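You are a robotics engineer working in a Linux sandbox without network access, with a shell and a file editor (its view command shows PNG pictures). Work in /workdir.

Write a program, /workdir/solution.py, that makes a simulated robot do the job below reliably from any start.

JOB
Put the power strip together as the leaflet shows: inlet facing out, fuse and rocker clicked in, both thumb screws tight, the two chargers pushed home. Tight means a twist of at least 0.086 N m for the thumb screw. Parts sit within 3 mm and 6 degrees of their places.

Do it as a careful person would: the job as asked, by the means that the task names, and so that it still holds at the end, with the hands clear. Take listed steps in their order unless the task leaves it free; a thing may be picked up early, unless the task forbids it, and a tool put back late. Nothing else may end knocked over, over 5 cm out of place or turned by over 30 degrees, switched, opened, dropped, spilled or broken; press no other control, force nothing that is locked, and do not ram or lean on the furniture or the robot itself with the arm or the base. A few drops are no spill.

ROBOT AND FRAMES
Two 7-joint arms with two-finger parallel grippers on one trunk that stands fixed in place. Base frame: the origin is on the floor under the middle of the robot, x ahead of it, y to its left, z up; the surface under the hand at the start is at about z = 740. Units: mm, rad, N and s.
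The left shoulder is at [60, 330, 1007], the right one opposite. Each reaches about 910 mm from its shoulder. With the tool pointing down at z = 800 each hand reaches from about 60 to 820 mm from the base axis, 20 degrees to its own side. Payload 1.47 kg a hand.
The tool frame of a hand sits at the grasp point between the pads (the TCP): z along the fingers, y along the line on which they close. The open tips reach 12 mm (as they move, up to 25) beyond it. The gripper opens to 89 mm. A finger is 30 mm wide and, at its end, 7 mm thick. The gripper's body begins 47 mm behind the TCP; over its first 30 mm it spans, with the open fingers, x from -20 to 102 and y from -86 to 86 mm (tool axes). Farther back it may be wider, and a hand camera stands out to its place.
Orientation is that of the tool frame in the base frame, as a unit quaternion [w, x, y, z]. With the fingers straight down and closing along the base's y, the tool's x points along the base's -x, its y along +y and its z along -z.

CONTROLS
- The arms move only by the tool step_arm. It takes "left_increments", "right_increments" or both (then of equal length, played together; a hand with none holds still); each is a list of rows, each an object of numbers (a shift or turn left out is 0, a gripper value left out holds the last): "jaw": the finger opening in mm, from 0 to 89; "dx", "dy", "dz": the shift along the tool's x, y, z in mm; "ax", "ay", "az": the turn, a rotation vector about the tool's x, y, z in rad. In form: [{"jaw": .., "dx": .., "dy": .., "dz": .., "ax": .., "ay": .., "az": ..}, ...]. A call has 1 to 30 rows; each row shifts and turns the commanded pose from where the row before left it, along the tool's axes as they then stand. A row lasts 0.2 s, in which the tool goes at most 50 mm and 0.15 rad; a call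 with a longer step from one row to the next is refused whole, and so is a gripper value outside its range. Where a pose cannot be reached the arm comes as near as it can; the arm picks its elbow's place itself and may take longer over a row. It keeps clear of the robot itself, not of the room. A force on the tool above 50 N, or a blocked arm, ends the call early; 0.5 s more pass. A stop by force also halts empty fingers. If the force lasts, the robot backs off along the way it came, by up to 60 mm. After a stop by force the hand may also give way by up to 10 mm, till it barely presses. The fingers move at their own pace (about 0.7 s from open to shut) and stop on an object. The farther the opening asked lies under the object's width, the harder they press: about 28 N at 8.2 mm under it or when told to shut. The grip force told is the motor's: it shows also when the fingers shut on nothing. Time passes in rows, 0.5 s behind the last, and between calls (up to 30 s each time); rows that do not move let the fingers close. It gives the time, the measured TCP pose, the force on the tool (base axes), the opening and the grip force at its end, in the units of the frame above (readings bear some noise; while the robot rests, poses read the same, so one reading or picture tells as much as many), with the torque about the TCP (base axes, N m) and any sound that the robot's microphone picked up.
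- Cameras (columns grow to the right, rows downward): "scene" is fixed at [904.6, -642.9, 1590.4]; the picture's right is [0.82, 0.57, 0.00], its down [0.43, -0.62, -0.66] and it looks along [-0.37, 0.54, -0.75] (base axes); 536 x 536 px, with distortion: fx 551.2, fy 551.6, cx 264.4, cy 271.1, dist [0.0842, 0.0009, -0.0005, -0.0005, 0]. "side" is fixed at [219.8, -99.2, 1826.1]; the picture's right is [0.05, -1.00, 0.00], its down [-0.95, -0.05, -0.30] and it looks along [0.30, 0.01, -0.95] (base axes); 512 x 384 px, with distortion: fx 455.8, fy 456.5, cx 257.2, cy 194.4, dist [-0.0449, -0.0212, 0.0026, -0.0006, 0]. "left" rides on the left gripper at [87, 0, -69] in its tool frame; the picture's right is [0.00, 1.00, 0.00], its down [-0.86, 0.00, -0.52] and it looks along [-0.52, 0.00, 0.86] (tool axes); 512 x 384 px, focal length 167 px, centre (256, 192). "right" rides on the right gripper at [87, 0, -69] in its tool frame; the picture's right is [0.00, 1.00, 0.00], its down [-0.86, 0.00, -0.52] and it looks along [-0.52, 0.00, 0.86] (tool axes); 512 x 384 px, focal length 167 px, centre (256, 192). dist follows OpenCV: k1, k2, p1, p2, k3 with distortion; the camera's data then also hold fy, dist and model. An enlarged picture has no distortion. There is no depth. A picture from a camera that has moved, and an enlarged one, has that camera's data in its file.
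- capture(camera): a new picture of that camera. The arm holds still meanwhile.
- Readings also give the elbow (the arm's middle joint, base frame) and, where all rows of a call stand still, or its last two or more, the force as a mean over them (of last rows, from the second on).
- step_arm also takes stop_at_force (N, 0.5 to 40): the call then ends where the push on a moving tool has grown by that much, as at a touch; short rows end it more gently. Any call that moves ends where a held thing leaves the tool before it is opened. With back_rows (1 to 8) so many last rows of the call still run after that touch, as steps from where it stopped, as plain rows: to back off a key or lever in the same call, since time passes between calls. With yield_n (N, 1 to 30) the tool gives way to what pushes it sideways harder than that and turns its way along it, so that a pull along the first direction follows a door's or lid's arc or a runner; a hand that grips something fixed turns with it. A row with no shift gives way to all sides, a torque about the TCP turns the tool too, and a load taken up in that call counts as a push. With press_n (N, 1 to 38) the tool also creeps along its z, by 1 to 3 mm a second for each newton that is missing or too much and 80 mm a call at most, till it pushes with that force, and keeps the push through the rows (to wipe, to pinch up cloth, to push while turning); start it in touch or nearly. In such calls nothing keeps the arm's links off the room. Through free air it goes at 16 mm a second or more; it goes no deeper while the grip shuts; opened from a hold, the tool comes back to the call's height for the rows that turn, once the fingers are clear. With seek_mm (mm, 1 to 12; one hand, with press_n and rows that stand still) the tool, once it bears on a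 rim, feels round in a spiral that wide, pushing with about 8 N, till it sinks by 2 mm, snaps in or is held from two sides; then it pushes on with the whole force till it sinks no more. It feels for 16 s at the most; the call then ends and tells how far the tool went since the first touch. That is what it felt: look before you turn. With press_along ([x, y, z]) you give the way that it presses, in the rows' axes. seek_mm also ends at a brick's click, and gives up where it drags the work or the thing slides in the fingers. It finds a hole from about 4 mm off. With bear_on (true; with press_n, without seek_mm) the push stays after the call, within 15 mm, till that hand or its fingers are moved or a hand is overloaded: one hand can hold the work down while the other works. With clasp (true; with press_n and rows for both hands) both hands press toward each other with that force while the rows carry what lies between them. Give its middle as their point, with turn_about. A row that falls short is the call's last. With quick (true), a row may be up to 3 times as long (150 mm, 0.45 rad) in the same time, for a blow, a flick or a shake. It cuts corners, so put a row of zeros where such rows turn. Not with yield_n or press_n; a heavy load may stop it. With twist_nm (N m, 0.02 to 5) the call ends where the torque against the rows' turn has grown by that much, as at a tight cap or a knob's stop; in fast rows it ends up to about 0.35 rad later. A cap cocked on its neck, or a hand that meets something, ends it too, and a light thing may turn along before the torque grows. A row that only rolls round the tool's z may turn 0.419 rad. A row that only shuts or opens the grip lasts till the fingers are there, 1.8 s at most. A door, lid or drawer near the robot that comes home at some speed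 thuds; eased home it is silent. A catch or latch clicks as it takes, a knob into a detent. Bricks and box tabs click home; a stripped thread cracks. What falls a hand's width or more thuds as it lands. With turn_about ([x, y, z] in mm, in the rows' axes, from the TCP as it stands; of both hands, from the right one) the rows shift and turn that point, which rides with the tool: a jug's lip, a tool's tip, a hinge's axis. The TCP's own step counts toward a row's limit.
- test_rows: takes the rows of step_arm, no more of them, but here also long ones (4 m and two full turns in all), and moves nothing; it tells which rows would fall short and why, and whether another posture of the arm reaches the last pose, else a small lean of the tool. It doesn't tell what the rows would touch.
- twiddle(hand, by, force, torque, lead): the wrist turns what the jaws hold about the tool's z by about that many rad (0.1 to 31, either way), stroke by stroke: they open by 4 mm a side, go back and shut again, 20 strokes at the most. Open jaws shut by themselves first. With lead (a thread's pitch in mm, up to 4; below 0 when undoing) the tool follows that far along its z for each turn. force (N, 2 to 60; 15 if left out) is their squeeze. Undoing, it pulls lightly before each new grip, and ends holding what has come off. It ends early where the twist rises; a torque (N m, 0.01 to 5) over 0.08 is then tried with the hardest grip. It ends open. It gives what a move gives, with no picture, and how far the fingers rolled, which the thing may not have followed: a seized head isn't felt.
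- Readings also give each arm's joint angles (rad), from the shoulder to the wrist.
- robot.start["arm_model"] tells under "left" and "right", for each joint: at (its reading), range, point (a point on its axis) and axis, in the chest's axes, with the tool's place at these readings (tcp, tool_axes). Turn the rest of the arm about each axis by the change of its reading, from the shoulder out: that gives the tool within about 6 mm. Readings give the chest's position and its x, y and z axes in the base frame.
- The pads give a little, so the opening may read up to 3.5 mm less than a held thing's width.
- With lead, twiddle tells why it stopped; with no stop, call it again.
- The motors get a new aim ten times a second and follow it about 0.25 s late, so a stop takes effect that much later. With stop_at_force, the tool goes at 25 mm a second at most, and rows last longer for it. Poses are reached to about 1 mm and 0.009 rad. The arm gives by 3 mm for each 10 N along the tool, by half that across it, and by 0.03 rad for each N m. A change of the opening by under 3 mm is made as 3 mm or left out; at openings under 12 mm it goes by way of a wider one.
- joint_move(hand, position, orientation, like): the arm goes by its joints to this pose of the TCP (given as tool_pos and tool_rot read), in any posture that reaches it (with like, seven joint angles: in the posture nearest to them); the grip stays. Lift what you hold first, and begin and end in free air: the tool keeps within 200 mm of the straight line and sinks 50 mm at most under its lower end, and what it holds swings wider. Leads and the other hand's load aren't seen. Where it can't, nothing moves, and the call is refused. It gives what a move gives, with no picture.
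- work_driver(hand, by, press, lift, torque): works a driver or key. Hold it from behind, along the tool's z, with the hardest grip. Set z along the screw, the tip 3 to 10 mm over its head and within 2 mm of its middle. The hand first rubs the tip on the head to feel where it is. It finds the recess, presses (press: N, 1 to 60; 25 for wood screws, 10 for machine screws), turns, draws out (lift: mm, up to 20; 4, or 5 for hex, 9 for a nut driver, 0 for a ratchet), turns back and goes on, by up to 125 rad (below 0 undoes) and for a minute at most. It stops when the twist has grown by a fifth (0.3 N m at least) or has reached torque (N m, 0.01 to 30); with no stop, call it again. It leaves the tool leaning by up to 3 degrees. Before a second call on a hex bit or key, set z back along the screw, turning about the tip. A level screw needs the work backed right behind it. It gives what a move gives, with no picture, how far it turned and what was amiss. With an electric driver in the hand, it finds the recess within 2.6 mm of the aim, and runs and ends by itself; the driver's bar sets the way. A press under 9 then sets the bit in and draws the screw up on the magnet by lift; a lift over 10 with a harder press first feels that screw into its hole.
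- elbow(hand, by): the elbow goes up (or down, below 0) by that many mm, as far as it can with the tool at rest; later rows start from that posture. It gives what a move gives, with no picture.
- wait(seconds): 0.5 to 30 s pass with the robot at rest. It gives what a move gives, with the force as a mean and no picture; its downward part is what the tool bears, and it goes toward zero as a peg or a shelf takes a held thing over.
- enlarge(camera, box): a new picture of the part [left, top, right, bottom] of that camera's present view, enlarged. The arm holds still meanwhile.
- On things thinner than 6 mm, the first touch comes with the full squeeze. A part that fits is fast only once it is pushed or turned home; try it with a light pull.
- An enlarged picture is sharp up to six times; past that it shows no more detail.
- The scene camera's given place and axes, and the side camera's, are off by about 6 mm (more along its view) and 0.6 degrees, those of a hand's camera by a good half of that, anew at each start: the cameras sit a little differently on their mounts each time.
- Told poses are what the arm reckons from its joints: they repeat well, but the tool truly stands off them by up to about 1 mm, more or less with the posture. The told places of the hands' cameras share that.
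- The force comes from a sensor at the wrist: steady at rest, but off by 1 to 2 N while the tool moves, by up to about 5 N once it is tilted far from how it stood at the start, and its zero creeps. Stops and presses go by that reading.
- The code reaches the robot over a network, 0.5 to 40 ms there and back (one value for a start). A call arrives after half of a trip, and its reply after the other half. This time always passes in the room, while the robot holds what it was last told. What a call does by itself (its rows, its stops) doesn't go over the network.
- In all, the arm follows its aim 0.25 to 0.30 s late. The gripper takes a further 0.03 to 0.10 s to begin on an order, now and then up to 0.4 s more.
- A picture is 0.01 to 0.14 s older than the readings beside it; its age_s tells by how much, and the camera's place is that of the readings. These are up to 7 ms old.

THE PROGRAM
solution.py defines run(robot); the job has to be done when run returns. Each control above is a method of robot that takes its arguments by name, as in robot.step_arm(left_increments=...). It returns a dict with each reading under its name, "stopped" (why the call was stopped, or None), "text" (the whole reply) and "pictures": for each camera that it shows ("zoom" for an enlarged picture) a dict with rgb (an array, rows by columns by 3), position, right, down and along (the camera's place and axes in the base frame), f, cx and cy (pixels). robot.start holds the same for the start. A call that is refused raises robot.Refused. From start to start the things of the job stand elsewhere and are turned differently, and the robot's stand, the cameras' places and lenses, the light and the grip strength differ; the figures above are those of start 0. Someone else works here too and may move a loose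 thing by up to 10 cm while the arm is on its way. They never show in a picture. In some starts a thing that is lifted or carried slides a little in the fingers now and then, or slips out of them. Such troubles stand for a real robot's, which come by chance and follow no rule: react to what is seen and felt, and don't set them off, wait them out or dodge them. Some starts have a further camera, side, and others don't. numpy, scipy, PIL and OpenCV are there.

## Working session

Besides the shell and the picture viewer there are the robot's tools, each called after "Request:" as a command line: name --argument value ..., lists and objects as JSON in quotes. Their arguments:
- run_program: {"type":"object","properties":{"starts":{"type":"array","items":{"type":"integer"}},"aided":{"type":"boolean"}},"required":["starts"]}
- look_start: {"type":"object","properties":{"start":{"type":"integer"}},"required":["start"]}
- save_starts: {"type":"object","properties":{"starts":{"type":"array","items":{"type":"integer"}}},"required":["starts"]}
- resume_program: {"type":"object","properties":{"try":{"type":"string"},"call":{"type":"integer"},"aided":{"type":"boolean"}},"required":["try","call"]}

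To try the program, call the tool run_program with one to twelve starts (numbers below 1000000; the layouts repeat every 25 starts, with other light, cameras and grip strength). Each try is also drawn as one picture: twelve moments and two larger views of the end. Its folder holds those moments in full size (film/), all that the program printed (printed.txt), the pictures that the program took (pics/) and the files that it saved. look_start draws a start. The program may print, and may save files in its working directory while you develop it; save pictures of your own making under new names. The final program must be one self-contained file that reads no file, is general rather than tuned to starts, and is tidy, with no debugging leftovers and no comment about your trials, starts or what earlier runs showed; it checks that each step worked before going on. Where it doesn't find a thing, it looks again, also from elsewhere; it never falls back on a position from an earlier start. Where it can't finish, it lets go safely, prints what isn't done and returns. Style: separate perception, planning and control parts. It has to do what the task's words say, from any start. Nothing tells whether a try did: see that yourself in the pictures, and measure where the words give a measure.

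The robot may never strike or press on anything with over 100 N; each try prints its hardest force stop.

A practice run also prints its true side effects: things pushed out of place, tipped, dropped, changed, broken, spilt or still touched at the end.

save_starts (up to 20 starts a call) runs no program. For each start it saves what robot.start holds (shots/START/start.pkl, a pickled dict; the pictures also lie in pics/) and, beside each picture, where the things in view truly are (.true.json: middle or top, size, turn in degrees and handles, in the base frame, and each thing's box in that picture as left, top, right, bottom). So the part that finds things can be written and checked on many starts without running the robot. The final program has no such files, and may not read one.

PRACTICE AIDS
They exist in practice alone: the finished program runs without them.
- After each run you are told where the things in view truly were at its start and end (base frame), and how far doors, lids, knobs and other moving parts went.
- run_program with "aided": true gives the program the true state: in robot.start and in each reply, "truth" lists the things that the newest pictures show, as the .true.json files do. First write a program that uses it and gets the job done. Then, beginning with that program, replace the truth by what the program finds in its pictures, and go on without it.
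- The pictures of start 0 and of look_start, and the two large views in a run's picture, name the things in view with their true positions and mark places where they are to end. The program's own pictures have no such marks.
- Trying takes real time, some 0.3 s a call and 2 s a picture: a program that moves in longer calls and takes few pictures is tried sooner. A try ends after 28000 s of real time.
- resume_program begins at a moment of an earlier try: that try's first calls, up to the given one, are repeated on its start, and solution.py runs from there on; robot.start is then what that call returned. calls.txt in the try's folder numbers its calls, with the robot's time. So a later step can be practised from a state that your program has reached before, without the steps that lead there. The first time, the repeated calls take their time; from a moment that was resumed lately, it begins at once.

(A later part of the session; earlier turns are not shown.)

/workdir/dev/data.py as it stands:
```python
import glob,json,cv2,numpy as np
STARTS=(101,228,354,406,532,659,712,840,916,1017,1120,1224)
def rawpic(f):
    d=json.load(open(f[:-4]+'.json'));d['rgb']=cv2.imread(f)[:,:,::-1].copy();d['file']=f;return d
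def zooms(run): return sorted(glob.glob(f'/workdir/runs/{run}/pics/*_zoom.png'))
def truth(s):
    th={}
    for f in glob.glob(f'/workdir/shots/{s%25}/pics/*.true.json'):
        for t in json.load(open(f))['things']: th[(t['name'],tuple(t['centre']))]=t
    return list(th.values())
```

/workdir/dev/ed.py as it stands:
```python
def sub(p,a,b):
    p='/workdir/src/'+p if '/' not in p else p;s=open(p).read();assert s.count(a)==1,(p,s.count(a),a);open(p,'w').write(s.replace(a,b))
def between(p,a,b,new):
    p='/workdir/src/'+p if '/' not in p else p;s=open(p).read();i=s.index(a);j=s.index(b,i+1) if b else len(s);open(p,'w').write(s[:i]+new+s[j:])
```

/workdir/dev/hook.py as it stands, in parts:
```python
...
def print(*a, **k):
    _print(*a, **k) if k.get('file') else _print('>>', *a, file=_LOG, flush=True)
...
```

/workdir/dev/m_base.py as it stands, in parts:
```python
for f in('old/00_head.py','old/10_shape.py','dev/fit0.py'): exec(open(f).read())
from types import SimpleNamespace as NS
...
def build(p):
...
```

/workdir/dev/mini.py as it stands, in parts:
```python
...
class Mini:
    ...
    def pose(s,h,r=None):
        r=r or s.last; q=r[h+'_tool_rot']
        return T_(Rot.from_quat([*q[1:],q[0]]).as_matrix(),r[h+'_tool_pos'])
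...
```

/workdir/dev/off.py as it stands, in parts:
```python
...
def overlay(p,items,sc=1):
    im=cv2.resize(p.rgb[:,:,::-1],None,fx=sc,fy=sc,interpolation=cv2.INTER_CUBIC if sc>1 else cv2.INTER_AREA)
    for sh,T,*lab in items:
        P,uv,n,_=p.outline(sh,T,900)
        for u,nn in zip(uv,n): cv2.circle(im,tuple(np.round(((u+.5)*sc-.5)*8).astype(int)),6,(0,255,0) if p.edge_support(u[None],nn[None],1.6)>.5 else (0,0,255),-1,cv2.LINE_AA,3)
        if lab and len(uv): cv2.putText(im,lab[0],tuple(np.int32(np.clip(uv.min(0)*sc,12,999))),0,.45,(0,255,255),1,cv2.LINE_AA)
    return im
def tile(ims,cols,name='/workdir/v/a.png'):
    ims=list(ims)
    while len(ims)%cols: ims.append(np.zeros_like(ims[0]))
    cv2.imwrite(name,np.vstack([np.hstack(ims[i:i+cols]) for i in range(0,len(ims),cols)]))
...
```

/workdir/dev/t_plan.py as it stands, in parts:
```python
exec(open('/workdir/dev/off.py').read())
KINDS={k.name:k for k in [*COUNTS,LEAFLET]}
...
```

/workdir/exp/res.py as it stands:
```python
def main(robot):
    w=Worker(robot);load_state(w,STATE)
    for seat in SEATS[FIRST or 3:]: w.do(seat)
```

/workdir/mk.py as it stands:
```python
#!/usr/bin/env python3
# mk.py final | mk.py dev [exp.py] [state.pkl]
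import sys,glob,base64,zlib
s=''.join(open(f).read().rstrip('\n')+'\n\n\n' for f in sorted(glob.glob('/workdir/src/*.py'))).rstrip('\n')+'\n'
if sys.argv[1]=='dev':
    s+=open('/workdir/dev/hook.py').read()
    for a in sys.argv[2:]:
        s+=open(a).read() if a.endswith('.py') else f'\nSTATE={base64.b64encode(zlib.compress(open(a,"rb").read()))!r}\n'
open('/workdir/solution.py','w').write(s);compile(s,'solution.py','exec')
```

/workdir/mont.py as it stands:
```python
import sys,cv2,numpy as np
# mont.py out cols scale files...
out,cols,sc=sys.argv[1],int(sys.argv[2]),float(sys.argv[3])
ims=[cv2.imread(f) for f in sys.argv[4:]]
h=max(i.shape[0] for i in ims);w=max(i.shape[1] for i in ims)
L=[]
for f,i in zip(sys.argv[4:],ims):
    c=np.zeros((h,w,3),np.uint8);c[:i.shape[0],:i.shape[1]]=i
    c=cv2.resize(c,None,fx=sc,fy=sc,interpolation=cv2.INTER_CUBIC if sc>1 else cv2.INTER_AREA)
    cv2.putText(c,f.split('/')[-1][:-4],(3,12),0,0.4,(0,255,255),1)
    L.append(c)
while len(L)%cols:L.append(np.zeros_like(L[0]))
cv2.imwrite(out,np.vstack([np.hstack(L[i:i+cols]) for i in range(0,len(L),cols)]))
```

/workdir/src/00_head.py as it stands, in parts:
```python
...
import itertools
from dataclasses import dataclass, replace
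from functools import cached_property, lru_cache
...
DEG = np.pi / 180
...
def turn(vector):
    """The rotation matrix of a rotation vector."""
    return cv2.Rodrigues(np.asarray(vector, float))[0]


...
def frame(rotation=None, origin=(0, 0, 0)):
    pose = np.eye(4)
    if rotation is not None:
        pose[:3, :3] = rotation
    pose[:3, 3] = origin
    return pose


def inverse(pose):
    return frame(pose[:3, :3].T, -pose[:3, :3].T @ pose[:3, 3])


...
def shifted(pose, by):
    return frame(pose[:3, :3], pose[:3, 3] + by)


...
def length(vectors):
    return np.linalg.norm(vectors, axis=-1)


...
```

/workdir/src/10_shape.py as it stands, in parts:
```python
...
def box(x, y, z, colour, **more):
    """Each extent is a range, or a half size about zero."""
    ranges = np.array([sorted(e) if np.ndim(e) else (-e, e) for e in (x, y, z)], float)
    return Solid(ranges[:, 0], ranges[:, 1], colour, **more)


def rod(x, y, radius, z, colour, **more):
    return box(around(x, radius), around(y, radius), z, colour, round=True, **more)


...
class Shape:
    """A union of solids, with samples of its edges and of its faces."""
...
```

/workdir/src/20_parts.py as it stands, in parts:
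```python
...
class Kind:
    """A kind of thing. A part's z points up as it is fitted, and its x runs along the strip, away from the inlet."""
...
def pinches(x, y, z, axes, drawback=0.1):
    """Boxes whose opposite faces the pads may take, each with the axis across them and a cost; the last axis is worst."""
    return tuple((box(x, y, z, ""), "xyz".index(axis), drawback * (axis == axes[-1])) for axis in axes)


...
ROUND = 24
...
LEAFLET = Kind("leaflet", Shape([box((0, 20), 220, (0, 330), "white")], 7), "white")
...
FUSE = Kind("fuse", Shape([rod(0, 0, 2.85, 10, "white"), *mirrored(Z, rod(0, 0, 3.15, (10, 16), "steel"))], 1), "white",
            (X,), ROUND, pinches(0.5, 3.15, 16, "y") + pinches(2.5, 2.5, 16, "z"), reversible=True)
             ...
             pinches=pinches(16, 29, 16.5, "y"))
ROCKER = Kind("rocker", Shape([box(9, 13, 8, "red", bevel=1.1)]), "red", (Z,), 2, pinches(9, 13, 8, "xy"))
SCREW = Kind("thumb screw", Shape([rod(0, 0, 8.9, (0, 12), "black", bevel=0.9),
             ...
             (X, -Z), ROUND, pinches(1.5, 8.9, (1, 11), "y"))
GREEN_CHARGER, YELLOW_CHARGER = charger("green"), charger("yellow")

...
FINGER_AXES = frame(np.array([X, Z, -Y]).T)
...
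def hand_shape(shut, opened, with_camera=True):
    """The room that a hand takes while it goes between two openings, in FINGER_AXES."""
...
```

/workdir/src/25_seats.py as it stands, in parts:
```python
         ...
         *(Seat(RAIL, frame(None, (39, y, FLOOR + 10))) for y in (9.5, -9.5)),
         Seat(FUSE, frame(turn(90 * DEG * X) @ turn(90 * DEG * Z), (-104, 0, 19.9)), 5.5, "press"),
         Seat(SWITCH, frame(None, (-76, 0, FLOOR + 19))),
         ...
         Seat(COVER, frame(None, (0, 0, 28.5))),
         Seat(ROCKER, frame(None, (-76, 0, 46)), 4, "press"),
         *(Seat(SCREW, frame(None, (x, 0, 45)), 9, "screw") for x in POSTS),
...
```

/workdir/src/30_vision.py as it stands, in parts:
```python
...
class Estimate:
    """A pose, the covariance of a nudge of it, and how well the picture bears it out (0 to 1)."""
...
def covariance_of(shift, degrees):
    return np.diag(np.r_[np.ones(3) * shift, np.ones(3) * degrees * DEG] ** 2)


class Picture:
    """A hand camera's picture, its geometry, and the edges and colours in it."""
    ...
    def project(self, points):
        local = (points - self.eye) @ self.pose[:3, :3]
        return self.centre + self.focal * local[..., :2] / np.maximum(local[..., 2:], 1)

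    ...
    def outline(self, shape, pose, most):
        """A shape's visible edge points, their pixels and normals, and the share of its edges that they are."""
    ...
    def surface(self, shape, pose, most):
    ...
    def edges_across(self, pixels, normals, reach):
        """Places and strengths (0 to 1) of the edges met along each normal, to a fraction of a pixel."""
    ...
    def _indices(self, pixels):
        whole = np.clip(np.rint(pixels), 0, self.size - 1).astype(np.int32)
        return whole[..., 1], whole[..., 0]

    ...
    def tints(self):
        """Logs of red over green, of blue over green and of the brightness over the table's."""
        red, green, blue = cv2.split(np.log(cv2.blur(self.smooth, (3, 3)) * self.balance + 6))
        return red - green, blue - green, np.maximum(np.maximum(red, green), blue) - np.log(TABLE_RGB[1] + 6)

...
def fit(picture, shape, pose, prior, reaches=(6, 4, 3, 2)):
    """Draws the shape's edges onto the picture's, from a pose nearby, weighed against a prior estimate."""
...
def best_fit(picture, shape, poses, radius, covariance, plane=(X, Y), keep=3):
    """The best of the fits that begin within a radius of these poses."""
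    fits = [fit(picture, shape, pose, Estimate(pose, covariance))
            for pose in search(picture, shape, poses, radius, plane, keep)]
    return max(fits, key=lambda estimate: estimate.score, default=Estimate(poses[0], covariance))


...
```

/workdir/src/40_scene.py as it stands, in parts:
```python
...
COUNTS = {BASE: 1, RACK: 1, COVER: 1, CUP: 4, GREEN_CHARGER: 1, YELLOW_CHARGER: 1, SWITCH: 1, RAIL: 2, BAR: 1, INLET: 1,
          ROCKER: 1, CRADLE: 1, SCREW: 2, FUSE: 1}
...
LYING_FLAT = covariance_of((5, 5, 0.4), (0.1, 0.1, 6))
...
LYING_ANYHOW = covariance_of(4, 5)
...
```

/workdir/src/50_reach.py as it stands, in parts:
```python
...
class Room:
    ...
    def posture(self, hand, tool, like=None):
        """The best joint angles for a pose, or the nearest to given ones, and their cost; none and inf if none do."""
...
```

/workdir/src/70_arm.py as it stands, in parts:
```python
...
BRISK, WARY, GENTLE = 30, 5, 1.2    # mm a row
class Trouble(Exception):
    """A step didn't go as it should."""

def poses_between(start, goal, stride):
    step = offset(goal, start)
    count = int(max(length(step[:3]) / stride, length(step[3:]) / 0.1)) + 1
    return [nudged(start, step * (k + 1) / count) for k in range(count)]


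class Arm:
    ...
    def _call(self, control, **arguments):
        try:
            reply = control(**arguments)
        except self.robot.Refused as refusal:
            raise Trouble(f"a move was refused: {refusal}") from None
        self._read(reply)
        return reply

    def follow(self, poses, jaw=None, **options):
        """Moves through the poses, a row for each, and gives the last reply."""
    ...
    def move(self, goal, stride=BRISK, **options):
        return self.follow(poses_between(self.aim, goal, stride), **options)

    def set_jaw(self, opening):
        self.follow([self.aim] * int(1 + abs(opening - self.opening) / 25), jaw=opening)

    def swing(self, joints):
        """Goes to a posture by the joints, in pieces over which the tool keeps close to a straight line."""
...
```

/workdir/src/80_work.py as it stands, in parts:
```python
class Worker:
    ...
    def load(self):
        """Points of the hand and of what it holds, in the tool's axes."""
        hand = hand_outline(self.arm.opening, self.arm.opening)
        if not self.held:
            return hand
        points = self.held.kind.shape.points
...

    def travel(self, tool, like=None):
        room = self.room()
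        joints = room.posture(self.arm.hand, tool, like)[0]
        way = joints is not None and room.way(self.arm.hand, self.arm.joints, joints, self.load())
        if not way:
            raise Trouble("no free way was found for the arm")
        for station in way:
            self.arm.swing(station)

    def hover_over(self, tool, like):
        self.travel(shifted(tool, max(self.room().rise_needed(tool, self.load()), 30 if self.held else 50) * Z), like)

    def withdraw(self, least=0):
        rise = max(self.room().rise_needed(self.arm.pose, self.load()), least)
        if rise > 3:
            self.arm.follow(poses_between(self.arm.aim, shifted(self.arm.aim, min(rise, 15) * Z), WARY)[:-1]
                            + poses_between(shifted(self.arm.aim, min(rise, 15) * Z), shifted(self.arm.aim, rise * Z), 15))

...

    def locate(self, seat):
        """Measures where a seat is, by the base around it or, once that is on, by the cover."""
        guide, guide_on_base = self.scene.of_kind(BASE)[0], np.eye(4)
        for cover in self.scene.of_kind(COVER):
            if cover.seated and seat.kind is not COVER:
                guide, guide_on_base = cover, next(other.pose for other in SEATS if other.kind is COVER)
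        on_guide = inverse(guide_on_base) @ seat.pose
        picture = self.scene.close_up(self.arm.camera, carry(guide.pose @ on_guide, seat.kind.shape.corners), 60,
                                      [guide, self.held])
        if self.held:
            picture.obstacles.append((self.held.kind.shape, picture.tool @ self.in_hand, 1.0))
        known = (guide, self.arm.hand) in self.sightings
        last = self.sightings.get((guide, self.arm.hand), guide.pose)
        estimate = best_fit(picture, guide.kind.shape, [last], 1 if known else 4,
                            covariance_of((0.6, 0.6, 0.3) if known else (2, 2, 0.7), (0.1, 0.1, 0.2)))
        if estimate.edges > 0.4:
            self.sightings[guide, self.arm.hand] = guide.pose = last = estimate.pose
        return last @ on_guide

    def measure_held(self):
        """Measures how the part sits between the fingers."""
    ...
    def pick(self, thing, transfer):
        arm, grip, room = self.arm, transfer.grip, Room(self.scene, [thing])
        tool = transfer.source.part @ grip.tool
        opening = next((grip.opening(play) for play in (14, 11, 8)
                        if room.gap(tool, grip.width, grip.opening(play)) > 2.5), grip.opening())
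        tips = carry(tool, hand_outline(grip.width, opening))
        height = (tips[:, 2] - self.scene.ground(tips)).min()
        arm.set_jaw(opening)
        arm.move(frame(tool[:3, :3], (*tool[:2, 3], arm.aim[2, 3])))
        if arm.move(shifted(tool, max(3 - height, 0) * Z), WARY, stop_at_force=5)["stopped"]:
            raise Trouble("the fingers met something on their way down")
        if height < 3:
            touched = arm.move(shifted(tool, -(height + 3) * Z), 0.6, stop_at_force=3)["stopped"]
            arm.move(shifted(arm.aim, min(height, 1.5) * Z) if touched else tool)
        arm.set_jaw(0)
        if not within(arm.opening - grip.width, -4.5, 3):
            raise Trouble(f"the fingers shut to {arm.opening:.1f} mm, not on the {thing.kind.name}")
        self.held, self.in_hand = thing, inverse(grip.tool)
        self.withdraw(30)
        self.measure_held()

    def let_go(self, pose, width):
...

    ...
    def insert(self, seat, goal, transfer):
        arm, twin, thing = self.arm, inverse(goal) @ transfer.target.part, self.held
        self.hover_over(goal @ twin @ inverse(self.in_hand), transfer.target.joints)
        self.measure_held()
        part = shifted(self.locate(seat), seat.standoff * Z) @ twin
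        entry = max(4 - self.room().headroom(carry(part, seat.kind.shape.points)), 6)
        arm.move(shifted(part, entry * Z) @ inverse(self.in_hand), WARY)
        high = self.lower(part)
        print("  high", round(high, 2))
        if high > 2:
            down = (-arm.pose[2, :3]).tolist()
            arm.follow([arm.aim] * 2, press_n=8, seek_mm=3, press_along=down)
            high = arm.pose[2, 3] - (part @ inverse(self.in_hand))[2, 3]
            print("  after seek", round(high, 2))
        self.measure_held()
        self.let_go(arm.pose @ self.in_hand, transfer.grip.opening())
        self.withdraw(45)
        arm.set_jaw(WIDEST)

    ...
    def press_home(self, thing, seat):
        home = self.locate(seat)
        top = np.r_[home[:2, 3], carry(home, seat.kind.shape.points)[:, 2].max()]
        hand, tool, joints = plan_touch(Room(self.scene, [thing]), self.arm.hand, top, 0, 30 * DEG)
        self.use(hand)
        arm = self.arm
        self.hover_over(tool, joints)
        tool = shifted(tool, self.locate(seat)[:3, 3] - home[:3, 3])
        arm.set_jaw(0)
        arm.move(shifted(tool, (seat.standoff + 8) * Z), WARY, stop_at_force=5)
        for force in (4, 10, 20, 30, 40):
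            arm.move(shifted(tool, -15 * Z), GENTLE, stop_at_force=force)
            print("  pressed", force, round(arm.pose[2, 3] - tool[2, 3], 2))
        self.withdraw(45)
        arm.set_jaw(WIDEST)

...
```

View /workdir/v/a.png

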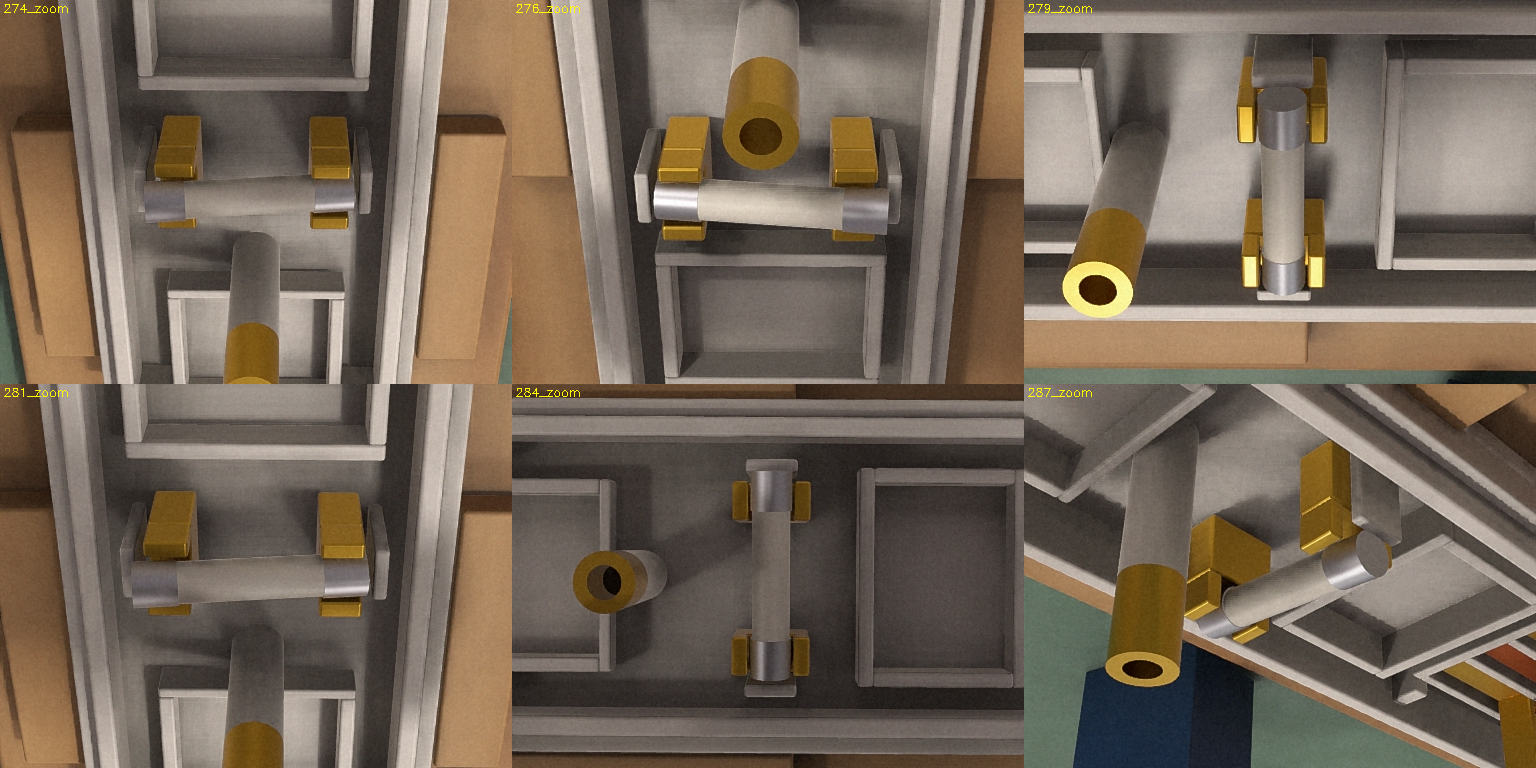

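```bash
cd /workdir; R=runs/011_start1017; grep -B2 -A2 -E 'REFUSED|no free' $R/log.txt | cut -c1-110; tail -32 runs/010_start1017/log.txt | grep -B3 REFUSED | cut -c1-120; python3 mont.py v/a.png 4 0.75 $(ls $R/pics/*zoom.png | tail -n +7)
```

```text
  #281 t320.8 join l n0 j  [373.5 242.9 803.1] F [-0.1  0.4  0. ] w 88.7 0.1 dq 0.01
  #283 t323.4 join l n0 j  [389.3 257.3 803. ] F [-0.5  0.1  0. ] w 88.7 0.1 dq 0.05
  REFUSED joint_move it found no way there; nothing moved
a move was refused: it found no way there; nothing moved
  #285 t326.4 join l n0 j  [393.3 246.4 804.4] F [-0.7  0.8 -0.5] w 88.7 0.1 dq 0.08
no free way was found for the arm
no free way was found for the arm
no free way was found for the arm
  #287 t328.4 join l n0 j  [392.9 246.1 844.4] F [-0.6  0.8 -0.3] w 88.7 0.2 dq 0.15
  #288 t330.7 join l n0 j  [513.1   9.2 880.8] F [-0.7  0.7  0. ] w 88.7 0.1 dq 0.00
  #424 t556.8 step l n5 j  [599.3 147.3 806.2] F [-1.5  1.4 -1.1] w 18.0 28.1 
  fit#425 held thumb screw e0.87 c0.72 seen0.81 d [-1.38 -0.01  1.8 ] [-0.43  0.72  0.5 ] at [601.14 126.54 782.94] 0.79
  REFUSED joint_move it found no way there; nothing moved
```

View /workdir/v/a.png

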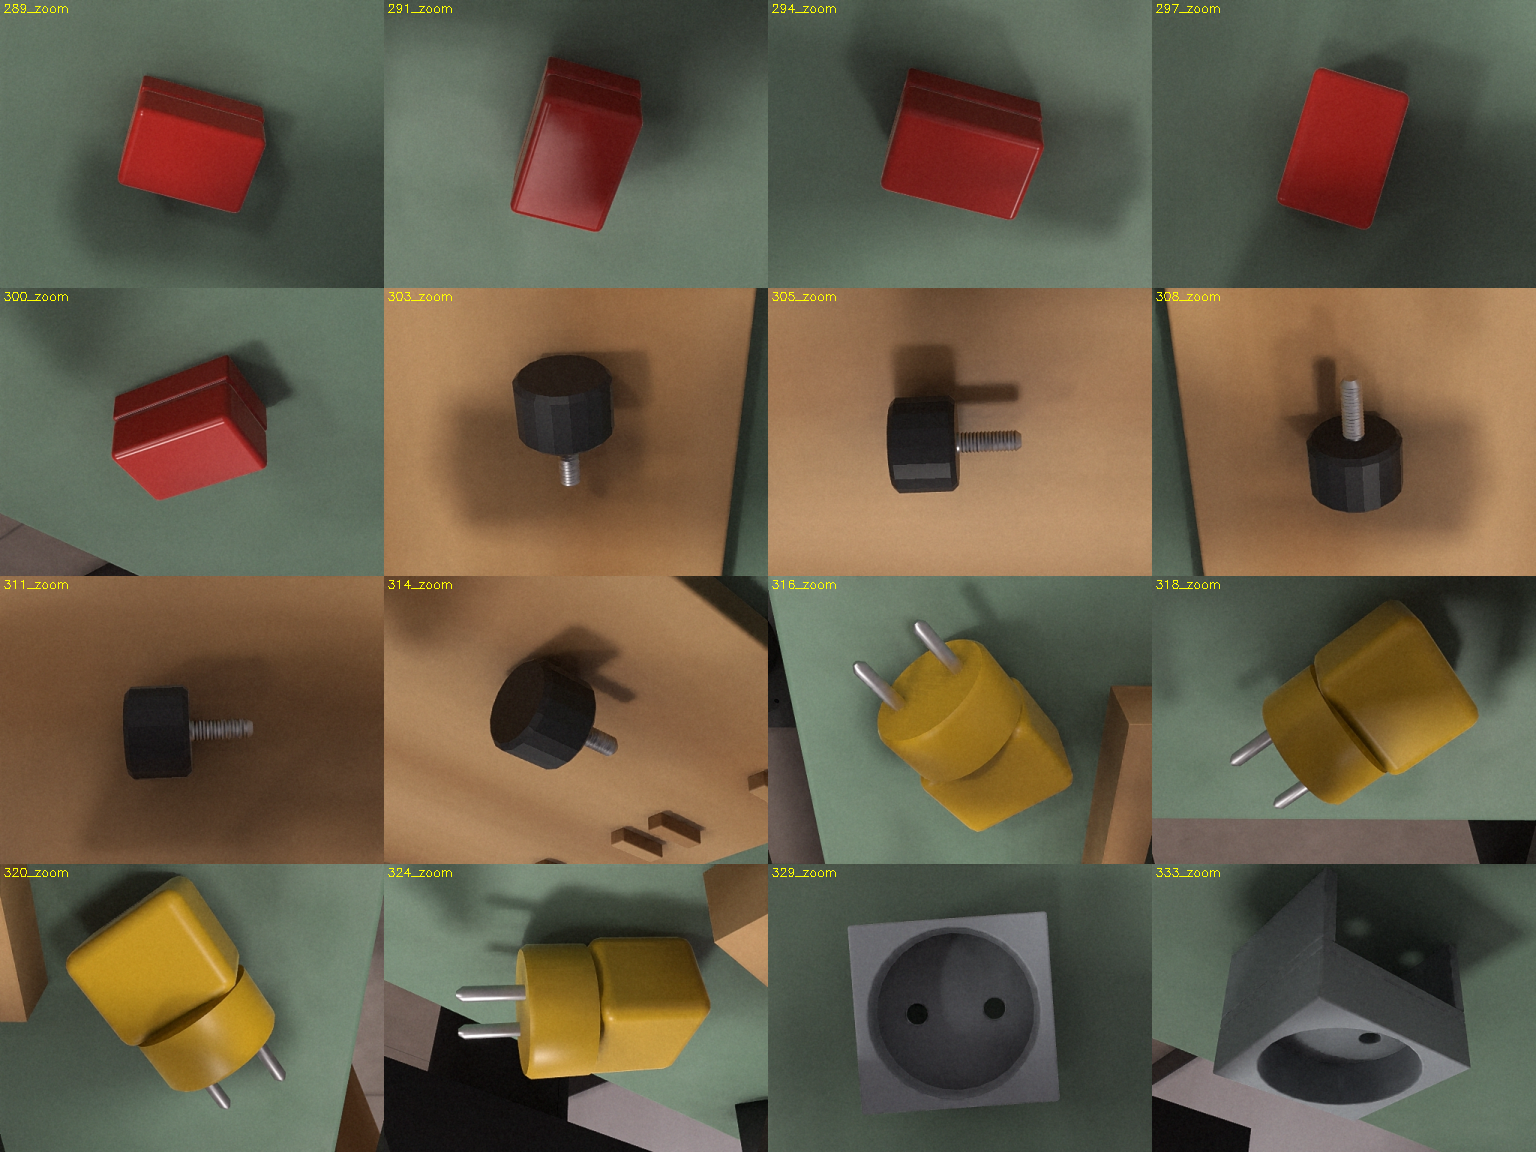

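```bash
cd /workdir && export OMP_NUM_THREADS=1 && cat >> dev/off.py <<'E'
KINDS={k.name:k for k in [*COUNTS,LEAFLET]}
def fits_of(run):
    R=glob.glob(f'/workdir/runs/{run}*')[0];F=pickle.load(open(R+'/fits.pkl','rb'));js=[(f,json.load(open(f[:-4]+'.json'))) for f in sorted(glob.glob(R+'/pics/*_zoom.png'))]
    ns=[int(l.split()[0]) for l in open(R+'/calls.txt') if 'enlarge' in l][-len(js):];file=dict(zip(ns,[f for f,_ in js]))
    shift=ns[-1]-max(f['n'] for f in F) if not all(f['n'] in file for f in F) else 0
    for f in F: f['file']=file.get(f['n']+shift)
    return F
def pic_of(f):
    p=Picture(rawpic(f['file']),f['tool'],inverse(f['tool'])@f['cam'],f['balance']);o=round(f.get('opening',89))
    p.obstacles=[(hand_shape(o,o,False) if n=='hand' else KINDS[n].shape,T,g) for n,T,g in f.get('obstacles',[('hand',f['tool']@FINGER_AXES,.6)])];return p
E
cat > dev/m2.py <<'E'
exec(open('/workdir/dev/off.py').read())
from scipy.optimize import minimize
F=pickle.load(open('/workdir/runs/011_start1017/fits.pkl','rb'))
for f,z in zip(F,zooms('011_start1017')[1:]): f['file']=z
P=[pic_of(f) for f in F]
def sc(p,sh,T):
    _,uv,n,_=p.outline(sh,T,2000);pl,st=p.edges_across(uv,n,3);return (st*np.exp(-.5*(pl/.9)**2)).max(1).mean()
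def go(ps,build,x,T,rounds=3):
    x=np.array(x,float);Ts=[best_fit(p,build(x),[T],3,LYING_FLAT).pose for p in ps]
    for r in range(rounds):
        for i in range(len(x)):
            ds=np.array([-2,-1,0,1,2])*[.3,.12,.06][r];v=[]
            for d in ds:
                y=x.copy();y[i]+=d;sh=build(y);v.append(np.mean([sc(p,sh,t) for p,t in zip(ps,Ts)]))
            x[i]+=ds[np.argmax(v)]
        sh=build(x);Ts=[fit(p,sh,t,Estimate(frame(t[:3,:3],(*t[:2,3],T[2,3]-.3)),covariance_of((3,3,.02),(.05,.05,3)))).pose for p,t in zip(ps,Ts)]
    print(x,max(v));es=[fit(p,sh,t,Estimate(t,LYING_ANYHOW)) for p,t in zip(ps,Ts)]
    for e in es: print('   ',e.pose[:3,3],round(float(e.edges),2),round(float(e.colour),2))
    return [overlay(p,[(sh,e.pose)],.6) for p,e in zip(ps,es)]
ims=go(P[5:10],lambda x:Shape([box(x[0],x[1],(-8,x[2]),'red'),box(x[3],x[4],(x[2],8),'red',bevel=x[5]),box(x[6],x[7],(6,x[8]),'red')]),[8.9,12.9,-2,9,13,1.1,8.2,12.2,7.9],frame(turn(-106*DEG*Z),[402,-56,748]))
ims+=go(P[10:15],lambda x:Shape([rod(0,0,x[0],(x[1],x[2]),'black'),rod(0,0,x[3],(0,12),'black'),rod(0,0,x[4],(x[5],0),'steel',bevel=x[6])],1),[8.95,.9,11.1,8.1,1.9,-12,.9],frame(turn(-87*DEG*Z)@turn(90*DEG*X)@turn(0*Z),[601,127,757]) if 0 else pickle.load(open('/workdir/runs/010_start1017/fits.pkl','rb'))[-2]['pose']+np.outer([0,0,.8,0],[0,0,0,1]))
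tile(ims,5)
E
python3 dev/m2.py
```

```text
[ 8.84 12.84 -1.4   8.94 12.76  1.22  7.84 12.86  7.3 ] 0.6146361725838709
    [401.94 -56.95 747.46] 0.92 1.0
    [401.32 -56.09 746.81] 0.81 1.0
    [402.37 -55.05 746.89] 0.87 1.0
    [401.68 -56.53 748.37] 0.96 1.0
    [401.4  -57.   747.32] 0.8 1.0
[  8.89   0.96  11.04   7.92   1.9  -12.48   1.56] 0.5641379145602574
    [600.39 125.83 756.25] 0.75 0.54
    [600.29 126.85 757.  ] 0.78 0.61
    [600.75 127.28 756.76] 0.8 0.56
    [600.3  126.96 756.3 ] 0.65 0.72
    [600.22 126.41 756.95] 0.8 0.42
```

View /workdir/v/a.png

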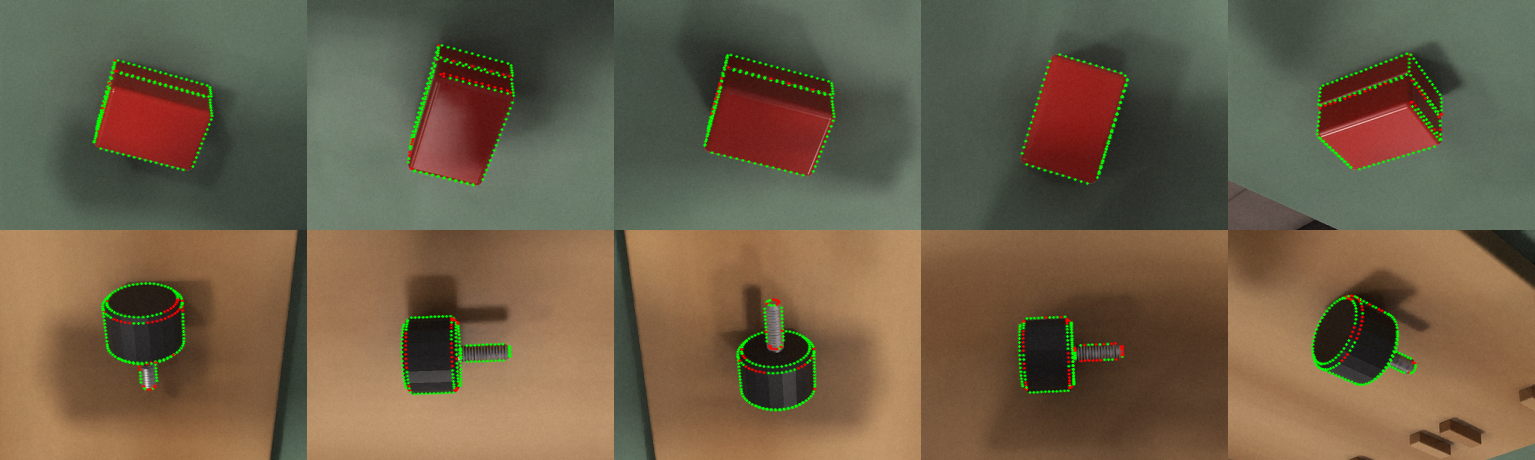

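```bash
cd /workdir && export OMP_NUM_THREADS=1 && python3 - <<'E'
exec(open('/workdir/dev/ed.py').read())
between('20_parts.py','ROCKER = Kind','GREEN_CHARGER, Y','''ROCKER = Kind("rocker", Shape([box(8.84, 12.84, (-8, -1.7), "red"), box(8.62, 12.62, (-1.7, 7.65), "red")]), "red",
              (Z,), 2, pinches(9, 13, 8, "xy"))
SCREW = Kind("thumb screw", Shape([rod(0, 0, 8.89, (0.96, 11.04), "black"), rod(0, 0, 7.92, (0, 12), "black"),
                                   rod(0, 0, 1.9, (-12.2, 0), "steel", bevel=0.9)], 1), "black",
             (X, -Z), ROUND, pinches(1.5, 9, (1, 11), "y"))
''')
sub('70_arm.py','    def set_jaw','''    def settle(self, goal, along):
        """The arm lands a little off each time: aims again till it is on the spot in a direction that matters."""
        for dither in (0, 0.25, -0.25, 0.4, -0.4, 0.1, -0.1, 0.3, -0.3):
            missing = (goal - self.pose)[:3, 3]
            if abs(missing @ along) < 0.2 and length(missing[:2]) < 0.6:
                break
            self.move(shifted(goal, 0.4 * missing + dither * Z))

    def set_jaw''')
sub('70_arm.py','''def poses_between''','''class Refusal(Trouble):
    """The robot won't make a move."""


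def poses_between''')
sub('70_arm.py','raise Trouble(f"a move was refused','raise Refusal(f"a move was refused')
between('80_work.py','    def travel(','    def hover_over','''    def travel(self, tool, like=None):
        """Goes to a pose in free air: by a low way or, where the robot won't take that, by a higher one."""
        room = self.room()
        for extra in (0, 0, 50, 110):
            joints = room.posture(self.arm.hand, shifted(tool, extra * Z), like)[0]
            way = joints is not None and room.way(self.arm.hand, self.arm.joints, joints, self.load())
            with suppress(Refusal):
                for station in way or ():
                    self.arm.swing(station)
                if way:
                    if extra:
                        self.arm.move(tool)
                    return
            self.withdraw(40)
        raise Trouble("no free way was found for the arm")

''')
sub('00_head.py','from dataclasses','from contextlib import suppress\nfrom dataclasses')
sub('80_work.py','''        self.measure_held()
        self.let_go(arm.pose @ self.in_hand''','''        if seat.kind is FUSE:
            arm.move(shifted(arm.aim, 0.8 * Z))
            self.measure_held()
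            part = self.locate(seat, 12) @ twin
            tool = part @ inverse(self.in_hand)
            arm.settle(shifted(tool, (arm.aim - tool)[2, 3] * Z), part[:3, 2])
            self.measure_held()
        self.let_go(arm.pose @ self.in_hand''')
sub('80_work.py','def locate(self, seat):','def locate(self, seat, margin=60):')
sub('80_work.py','corners), 60,','corners), margin,')
between('80_work.py','        for force in (4, 10','        self.withdraw(45)','''        arm.move(shifted(tool, -6 * Z), GENTLE, stop_at_force=3)
        print("  touch", round(arm.pose[2, 3] - tool[2, 3], 2))
        for force in (8, 15, 22, 30, 38):
            arm.follow([arm.aim] * 3, press_n=force, press_along=(-arm.pose[2, :3]).tolist())
            print("  pressed", force, round(arm.pose[2, 3] - tool[2, 3], 2))
''')
sub('25_seats.py','(-104, 0, 19.9)), 5.5','(-104, 0, 18.5)), 5')
sub('25_seats.py','(-76, 0, 46)), 4','(-76, 0, 46)), 2')
E
cat > /tmp/a.py <<'E'
exec(open('/workdir/dev/m2.py').read().split('def go')[0])
for p in P[5:10]:
    e=best_fit(p,ROCKER.shape,[frame(turn(-106*DEG*Z),[402,-56,748])],3,LYING_ANYHOW);print(e.pose[:3,3],e.edges)
T=pickle.load(open('/workdir/runs/010_start1017/fits.pkl','rb'))[-2]['pose']
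for p in P[10:15]:
    e=best_fit(p,SCREW.shape,[T],3,LYING_ANYHOW);Q,col=p.surface(SCREW.shape,e.pose,300)
    for c in('black','steel'):
        r,cc=p._indices(p.project(Q[col==c]));print(c,*[np.percentile(a[r,cc],(10,50,90)) for a in (p.tints[0]+p.tints[1],p.tints[0]-p.tints[1],p.tints[2])])
E
python3 /tmp/a.py; ./mk.py dev exp/res.py runs/009_start1017/state_3.pkl
```

```text
[401.96 -56.17 748.78] 0.8876875
[401.56 -56.01 746.95] 0.8029513
[402.67 -54.83 746.35] 0.83410645
[401.92 -56.43 751.16] 0.86392146
[401.25 -57.26 747.08] 0.8788377
black [-0.11 -0.07 -0.02] [0.01 0.16 0.47] [-1.17 -1.01 -0.84]
steel [-0.07 -0.04 -0.02] [0.04 0.06 0.24] [-0.46 -0.26  0.35]
black [-0.12 -0.06 -0.02] [0.02 0.06 0.31] [-1.35 -1.16 -0.46]
steel [-0.1  -0.06 -0.  ] [0.04 0.29 0.48] [-0.5  -0.33  0.03]
black [-0.1  -0.06 -0.01] [0.02 0.12 0.49] [-1.37 -1.11 -0.8 ]
steel [-0.11 -0.07 -0.05] [0.04 0.1  0.48] [-0.07  0.02  0.19]
black [-0.09 -0.01  0.06] [0.03 0.06 0.24] [-1.4  -1.29 -1.18]
steel [-0.12 -0.05 -0.02] [0.1  0.14 0.55] [-0.74 -0.5  -0.31]
black [-0.16 -0.09 -0.03] [0.02 0.44 0.55] [-1.42 -1.1  -0.64]
steel [-0.17 -0.05 -0.03] [0.04 0.21 0.72] [-0.57 -0.34 -0.11]
```

Request:
resume_program --try "009_start1017" --call 201

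```text
start 1017: the program ran to its end; ended at 850 s after 302 calls; force stops 0; side effects: none; picture: runs/012_start1017/film.png
truly, at the start (base frame, mm): copper earth bar middle [577.0, 17.0, 749.0], turned 7.0 degrees; brass contact rail middle [569.0, 140.0, 758.0], turned -90.0 degrees; brass contact rail middle [492.0, 270.0, 756.0], turned -76.0 degrees; mains inlet middle [371.0, 95.0, 752.0], turned 70.0 degrees; switch block middle [461.0, -113.0, 759.0], turned -105.0 degrees; socket cup middle [411.0, -624.0, 758.0], turned 81.0 degrees; socket cup middle [415.0, -317.0, 758.0], turned 4.0 degrees; socket cup middle [556.0, -485.0, 758.0], turned 18.0 degrees; socket cup middle [470.0, -486.0, 758.0], turned -167.0 degrees; strip cover middle [634.0, -194.0, 756.0], turned -98.0 degrees; cartridge fuse middle [419.0, -162.0, 743.0], turned -93.0 degrees; red rocker middle [402.0, -57.0, 748.0], turned -106.0 degrees; thumb screw middle [601.0, 126.0, 757.0], turned -87.0 degrees; thumb screw middle [348.0, -196.0, 749.0], turned -33.0 degrees; green charger middle [688.0, 109.0, 758.0], turned -112.0 degrees; yellow charger middle [389.0, 242.0, 758.0], turned -55.0 degrees
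truly, at the end (base frame, mm): copper earth bar middle [535.0, -219.0, 762.0], turned 90.0 degrees; brass contact rail middle [545.0, -219.0, 763.0], turned 90.0 degrees; brass contact rail middle [526.0, -219.0, 763.0], turned -90.0 degrees; mains inlet middle [536.0, -35.0, 765.0], turned -90.0 degrees; switch block middle [535.0, -104.0, 772.0], turned -90.0 degrees; socket cup middle [535.0, -288.0, 771.0], turned -90.0 degrees; socket cup middle [535.0, -150.0, 771.0], turned 90.0 degrees; socket cup middle [535.0, -242.0, 771.0], turned 90.0 degrees; socket cup middle [535.0, -196.0, 771.0], turned -90.0 degrees; strip cover middle [535.0, -180.0, 775.0], turned -90.0 degrees; cartridge fuse middle [536.0, -76.0, 768.0], turned -89.0 degrees; red rocker middle [535.0, -104.0, 793.0], turned -90.0 degrees; thumb screw middle [535.0, -54.0, 793.0], turned 39.0 degrees; thumb screw middle [535.0, -325.0, 793.0], turned -85.0 degrees; green charger middle [688.0, 109.0, 758.0], turned -112.0 degrees; yellow charger middle [389.0, 242.0, 758.0], turned -55.0 degrees
 1724, in _do2
    return _do(s, seat)
  File "solution.py", line 1621, in do
    thing, transfer = self.approach(things, goal)
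                      ~~~~~~~~~~~~~^^^^^^^^^^^^^^
  File "solution.py", line 1485, in approach
    raise Trouble("no grip was found")
<run_path>.Trouble: no grip was found
```

```bash
cd /workdir; L=runs/012_start1017/log.txt; sed -n '/state 3 /,/state 4 /p' $L | tail -n +17 | grep -v -E '>>   off' | cut -c1-210 | sed "s/, 'press_along[^}]*//"; echo; sed -n '/state 11 /,/state 12 /p' $L | grep -E 'state|inspect|pressed|high|touch|press_n' | cut -c1-230| sed "s/, 'press_along[^}]*//"
```

```text
  fit#215 held fuse e0.64 c0.93 seen0.82 d [ 0.06  0.   -0.13] [ 0.07  0.   -0.01] at [534.85 -75.11 816.06] 0.64/0.65
  fit#216 locate base e0.79 c0.95 seen0.33 d [ 0.66  0.58 -0.17] [-0.   -0.01 -0.07] at [ 534.91 -179.24  746.22] 
  #217 t233.9 step l n5 j  [535.6 -75.3 814.9] F [-0.2  0.  -0.2] w 32.0 28.1 
  #218 t239.0 step l n23 j {'stop_at_force': 3.5} [535.5 -75.1 791.5] F [-0.1  0.2 -0.1] w 32.0 27.4  stopped in row 23 (left hand): force
>>   high -0.4
  #219 t239.9 step l n1 j  [535.3 -75.  791.8] F [-0.2  0.2 -1.5] w 32.0 27.3 
  fit#220 held fuse e0.67 c0.89 seen0.82 d [-0.06 -0.02 -0.03] [ 0.11 -0.    0.06] at [535.74 -74.85 769.59] 0.67/0.71
  fit#221 locate base e0.81 c0.84 seen0.10 d [0.48 0.27 0.29] [ 0.02 -0.01  0.15] at [ 535.39 -178.97  746.51] 
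  fit#222 held fuse e0.66 c0.88 seen0.82 d [ 0.02  0.03 -0.  ] [ 0.09 -0.    0.02] at [535.94 -74.89 769.87] 0.66/0.65
  #223 t241.5 step l n1 j37.0  [535.5 -74.9 792.3] F [-0.2  0.3 -0.2] w 36.7 0.1 
  #224 t243.3 step l n6 j  [535.4 -74.8 837. ] F [-0.3  0.2 -0.6] w 36.7 0.0 
  #225 t244.9 step l n3 j89.0  [535.5 -75.  837.3] F [-0.1  0.2 -0.3] w 88.4 0.1 
  fit#226 locate base e0.76 c0.88 seen0.41 d [-0.16  0.27 -0.21] [-0.02 -0.01 -0.07] at [ 535.22 -178.7   746.29] 
  fit#227 inspect fuse e0.53 c0.88 seen1.00 d [ 0.57 -0.26  5.04] [-0.    1.08  0.56] at [535.76 -74.97 769.89] 0.23/0.53
  fit#228 locate base e0.76 c0.88 seen0.41 d [-0.02  0.05 -0.12] [ 0.01 -0.01 -0.01] at [ 535.2  -178.65  746.18] 
  #229 t247.4 join l n0 j  [535.1 -74.8 842.1] F [-0.1  0.  -0.7] w 88.4 0.1 dq 0.01
  fit#230 locate base e0.77 c0.87 seen0.41 d [-0.29  0.34  0.01] [ 0.04 -0.02 -0.  ] at [ 534.91 -178.32  746.19] 
  #231 t249.6 step l n4 j0.0  [535.1 -74.5 842.5] F [-0.3  0.2 -0.4] w 0.0 20.8 
  #232 t251.8 step l n8 j {'stop_at_force': 5} [535.2 -74.8 805.1] F [-0.3  0.1 -0.2] w 0.0 21.1 
  #233 t254.1 step l n16 j {'stop_at_force': 3} [535.3 -74.9 797.1] F [0.1 0.3 0.1] w 0.0 21.4  stopped in row 9 (left hand): force
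>>   touch 4.93
  #234 t255.3 step l n3 j {'press_n': 8} [536.1 -75.4 796.8] F [-2.3  2.   8.1] w 0.0 22.2 
>>   pressed 8 4.63
  #235 t256.5 step l n3 j {'press_n': 15} [536.  -75.3 795.9] F [-5.6  5.1 14.7] w 0.0 22.3 
>>   pressed 15 3.73
  #236 t257.6 step l n3 j {'press_n': 22} [535.6 -75.4 794.5] F [-8.6  7.5 20.7] w 0.0 22.6 
>>   pressed 22 2.33
  #237 t258.8 step l n3 j {'press_n': 30} [535.6 -75.4 794.3] F [-13.9  12.2  31.7] w 0.0 21.7 
>>   pressed 30 2.13
  #238 t259.9 step l n3 j {'press_n': 38} [535.7 -75.5 794.2] F [-16.7  14.8  38.1] w 0.0 21.9 
>>   pressed 38 2.03
  #239 t261.8 step l n6 j  [534.8 -74.8 815. ] F [-0.4  0.5 -0.8] w 0.0 21.5 
  #240 t263.7 step l n4 j89.0  [535.  -74.5 814.5] F [-0.3  0.4 -0.2] w 88.7 0.1 
  fit#241 locate base e0.75 c0.89 seen0.41 d [ 0.99 -0.88 -0.04] [ 0.03 -0.   -0.06] at [ 535.9  -179.2   746.15] 
  fit#242 inspect fuse e0.62 c0.92 seen0.96 d [0.4  0.43 1.79] [-0.01 -3.58  1.89] at [536.38 -74.81 766.64] 0.33/0.62
== state 4 call 242 cpu 26

== state 11 call 379 cpu 56
>>   high 0.38
  fit#400 inspect rocker e0.83 c0.79 seen0.87 d [ 1.65 -0.34  3.69] [-0.14 -1.32 -0.05] at [ 535.78 -103.63  795.69] 0.75/0.83
>>   touch 2.62
  #407 t538.3 step l n3 j {'press_n': 8} [ 535.2 -102.9  826.1] F [-1.4  2.   7.6] w 0.0 21.9 
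>>   pressed 8 2.22
  #408 t539.5 step l n3 j {'press_n': 15} [ 535.9 -103.3  825.8] F [-3.3  4.5 14.3] w 0.0 21.9 
>>   pressed 15 1.92
  #409 t540.6 step l n3 j {'press_n': 22} [ 536.3 -103.6  825.5] F [-5.4  6.3 21.1] w 0.0 21.7 
>>   pressed 22 1.62
  #410 t541.8 step l n3 j {'press_n': 30} [ 536.2 -104.1  824.6] F [-9.   9.7 28.5] w 0.0 22.1  heard: snap
>>   pressed 30 0.72
  #411 t543.0 step l n3 j {'press_n': 38} [ 536.4 -104.3  824.4] F [-11.2  11.8  36.5] w 0.0 22.4 
>>   pressed 38 0.52
  fit#415 inspect rocker e0.85 c1.00 seen0.71 d [-0.72  0.47 -0.17] [0.01 0.02 0.15] at [ 534.37 -103.5   791.9 ] 0.85/0.84
== state 12 call 415 cpu 62
```

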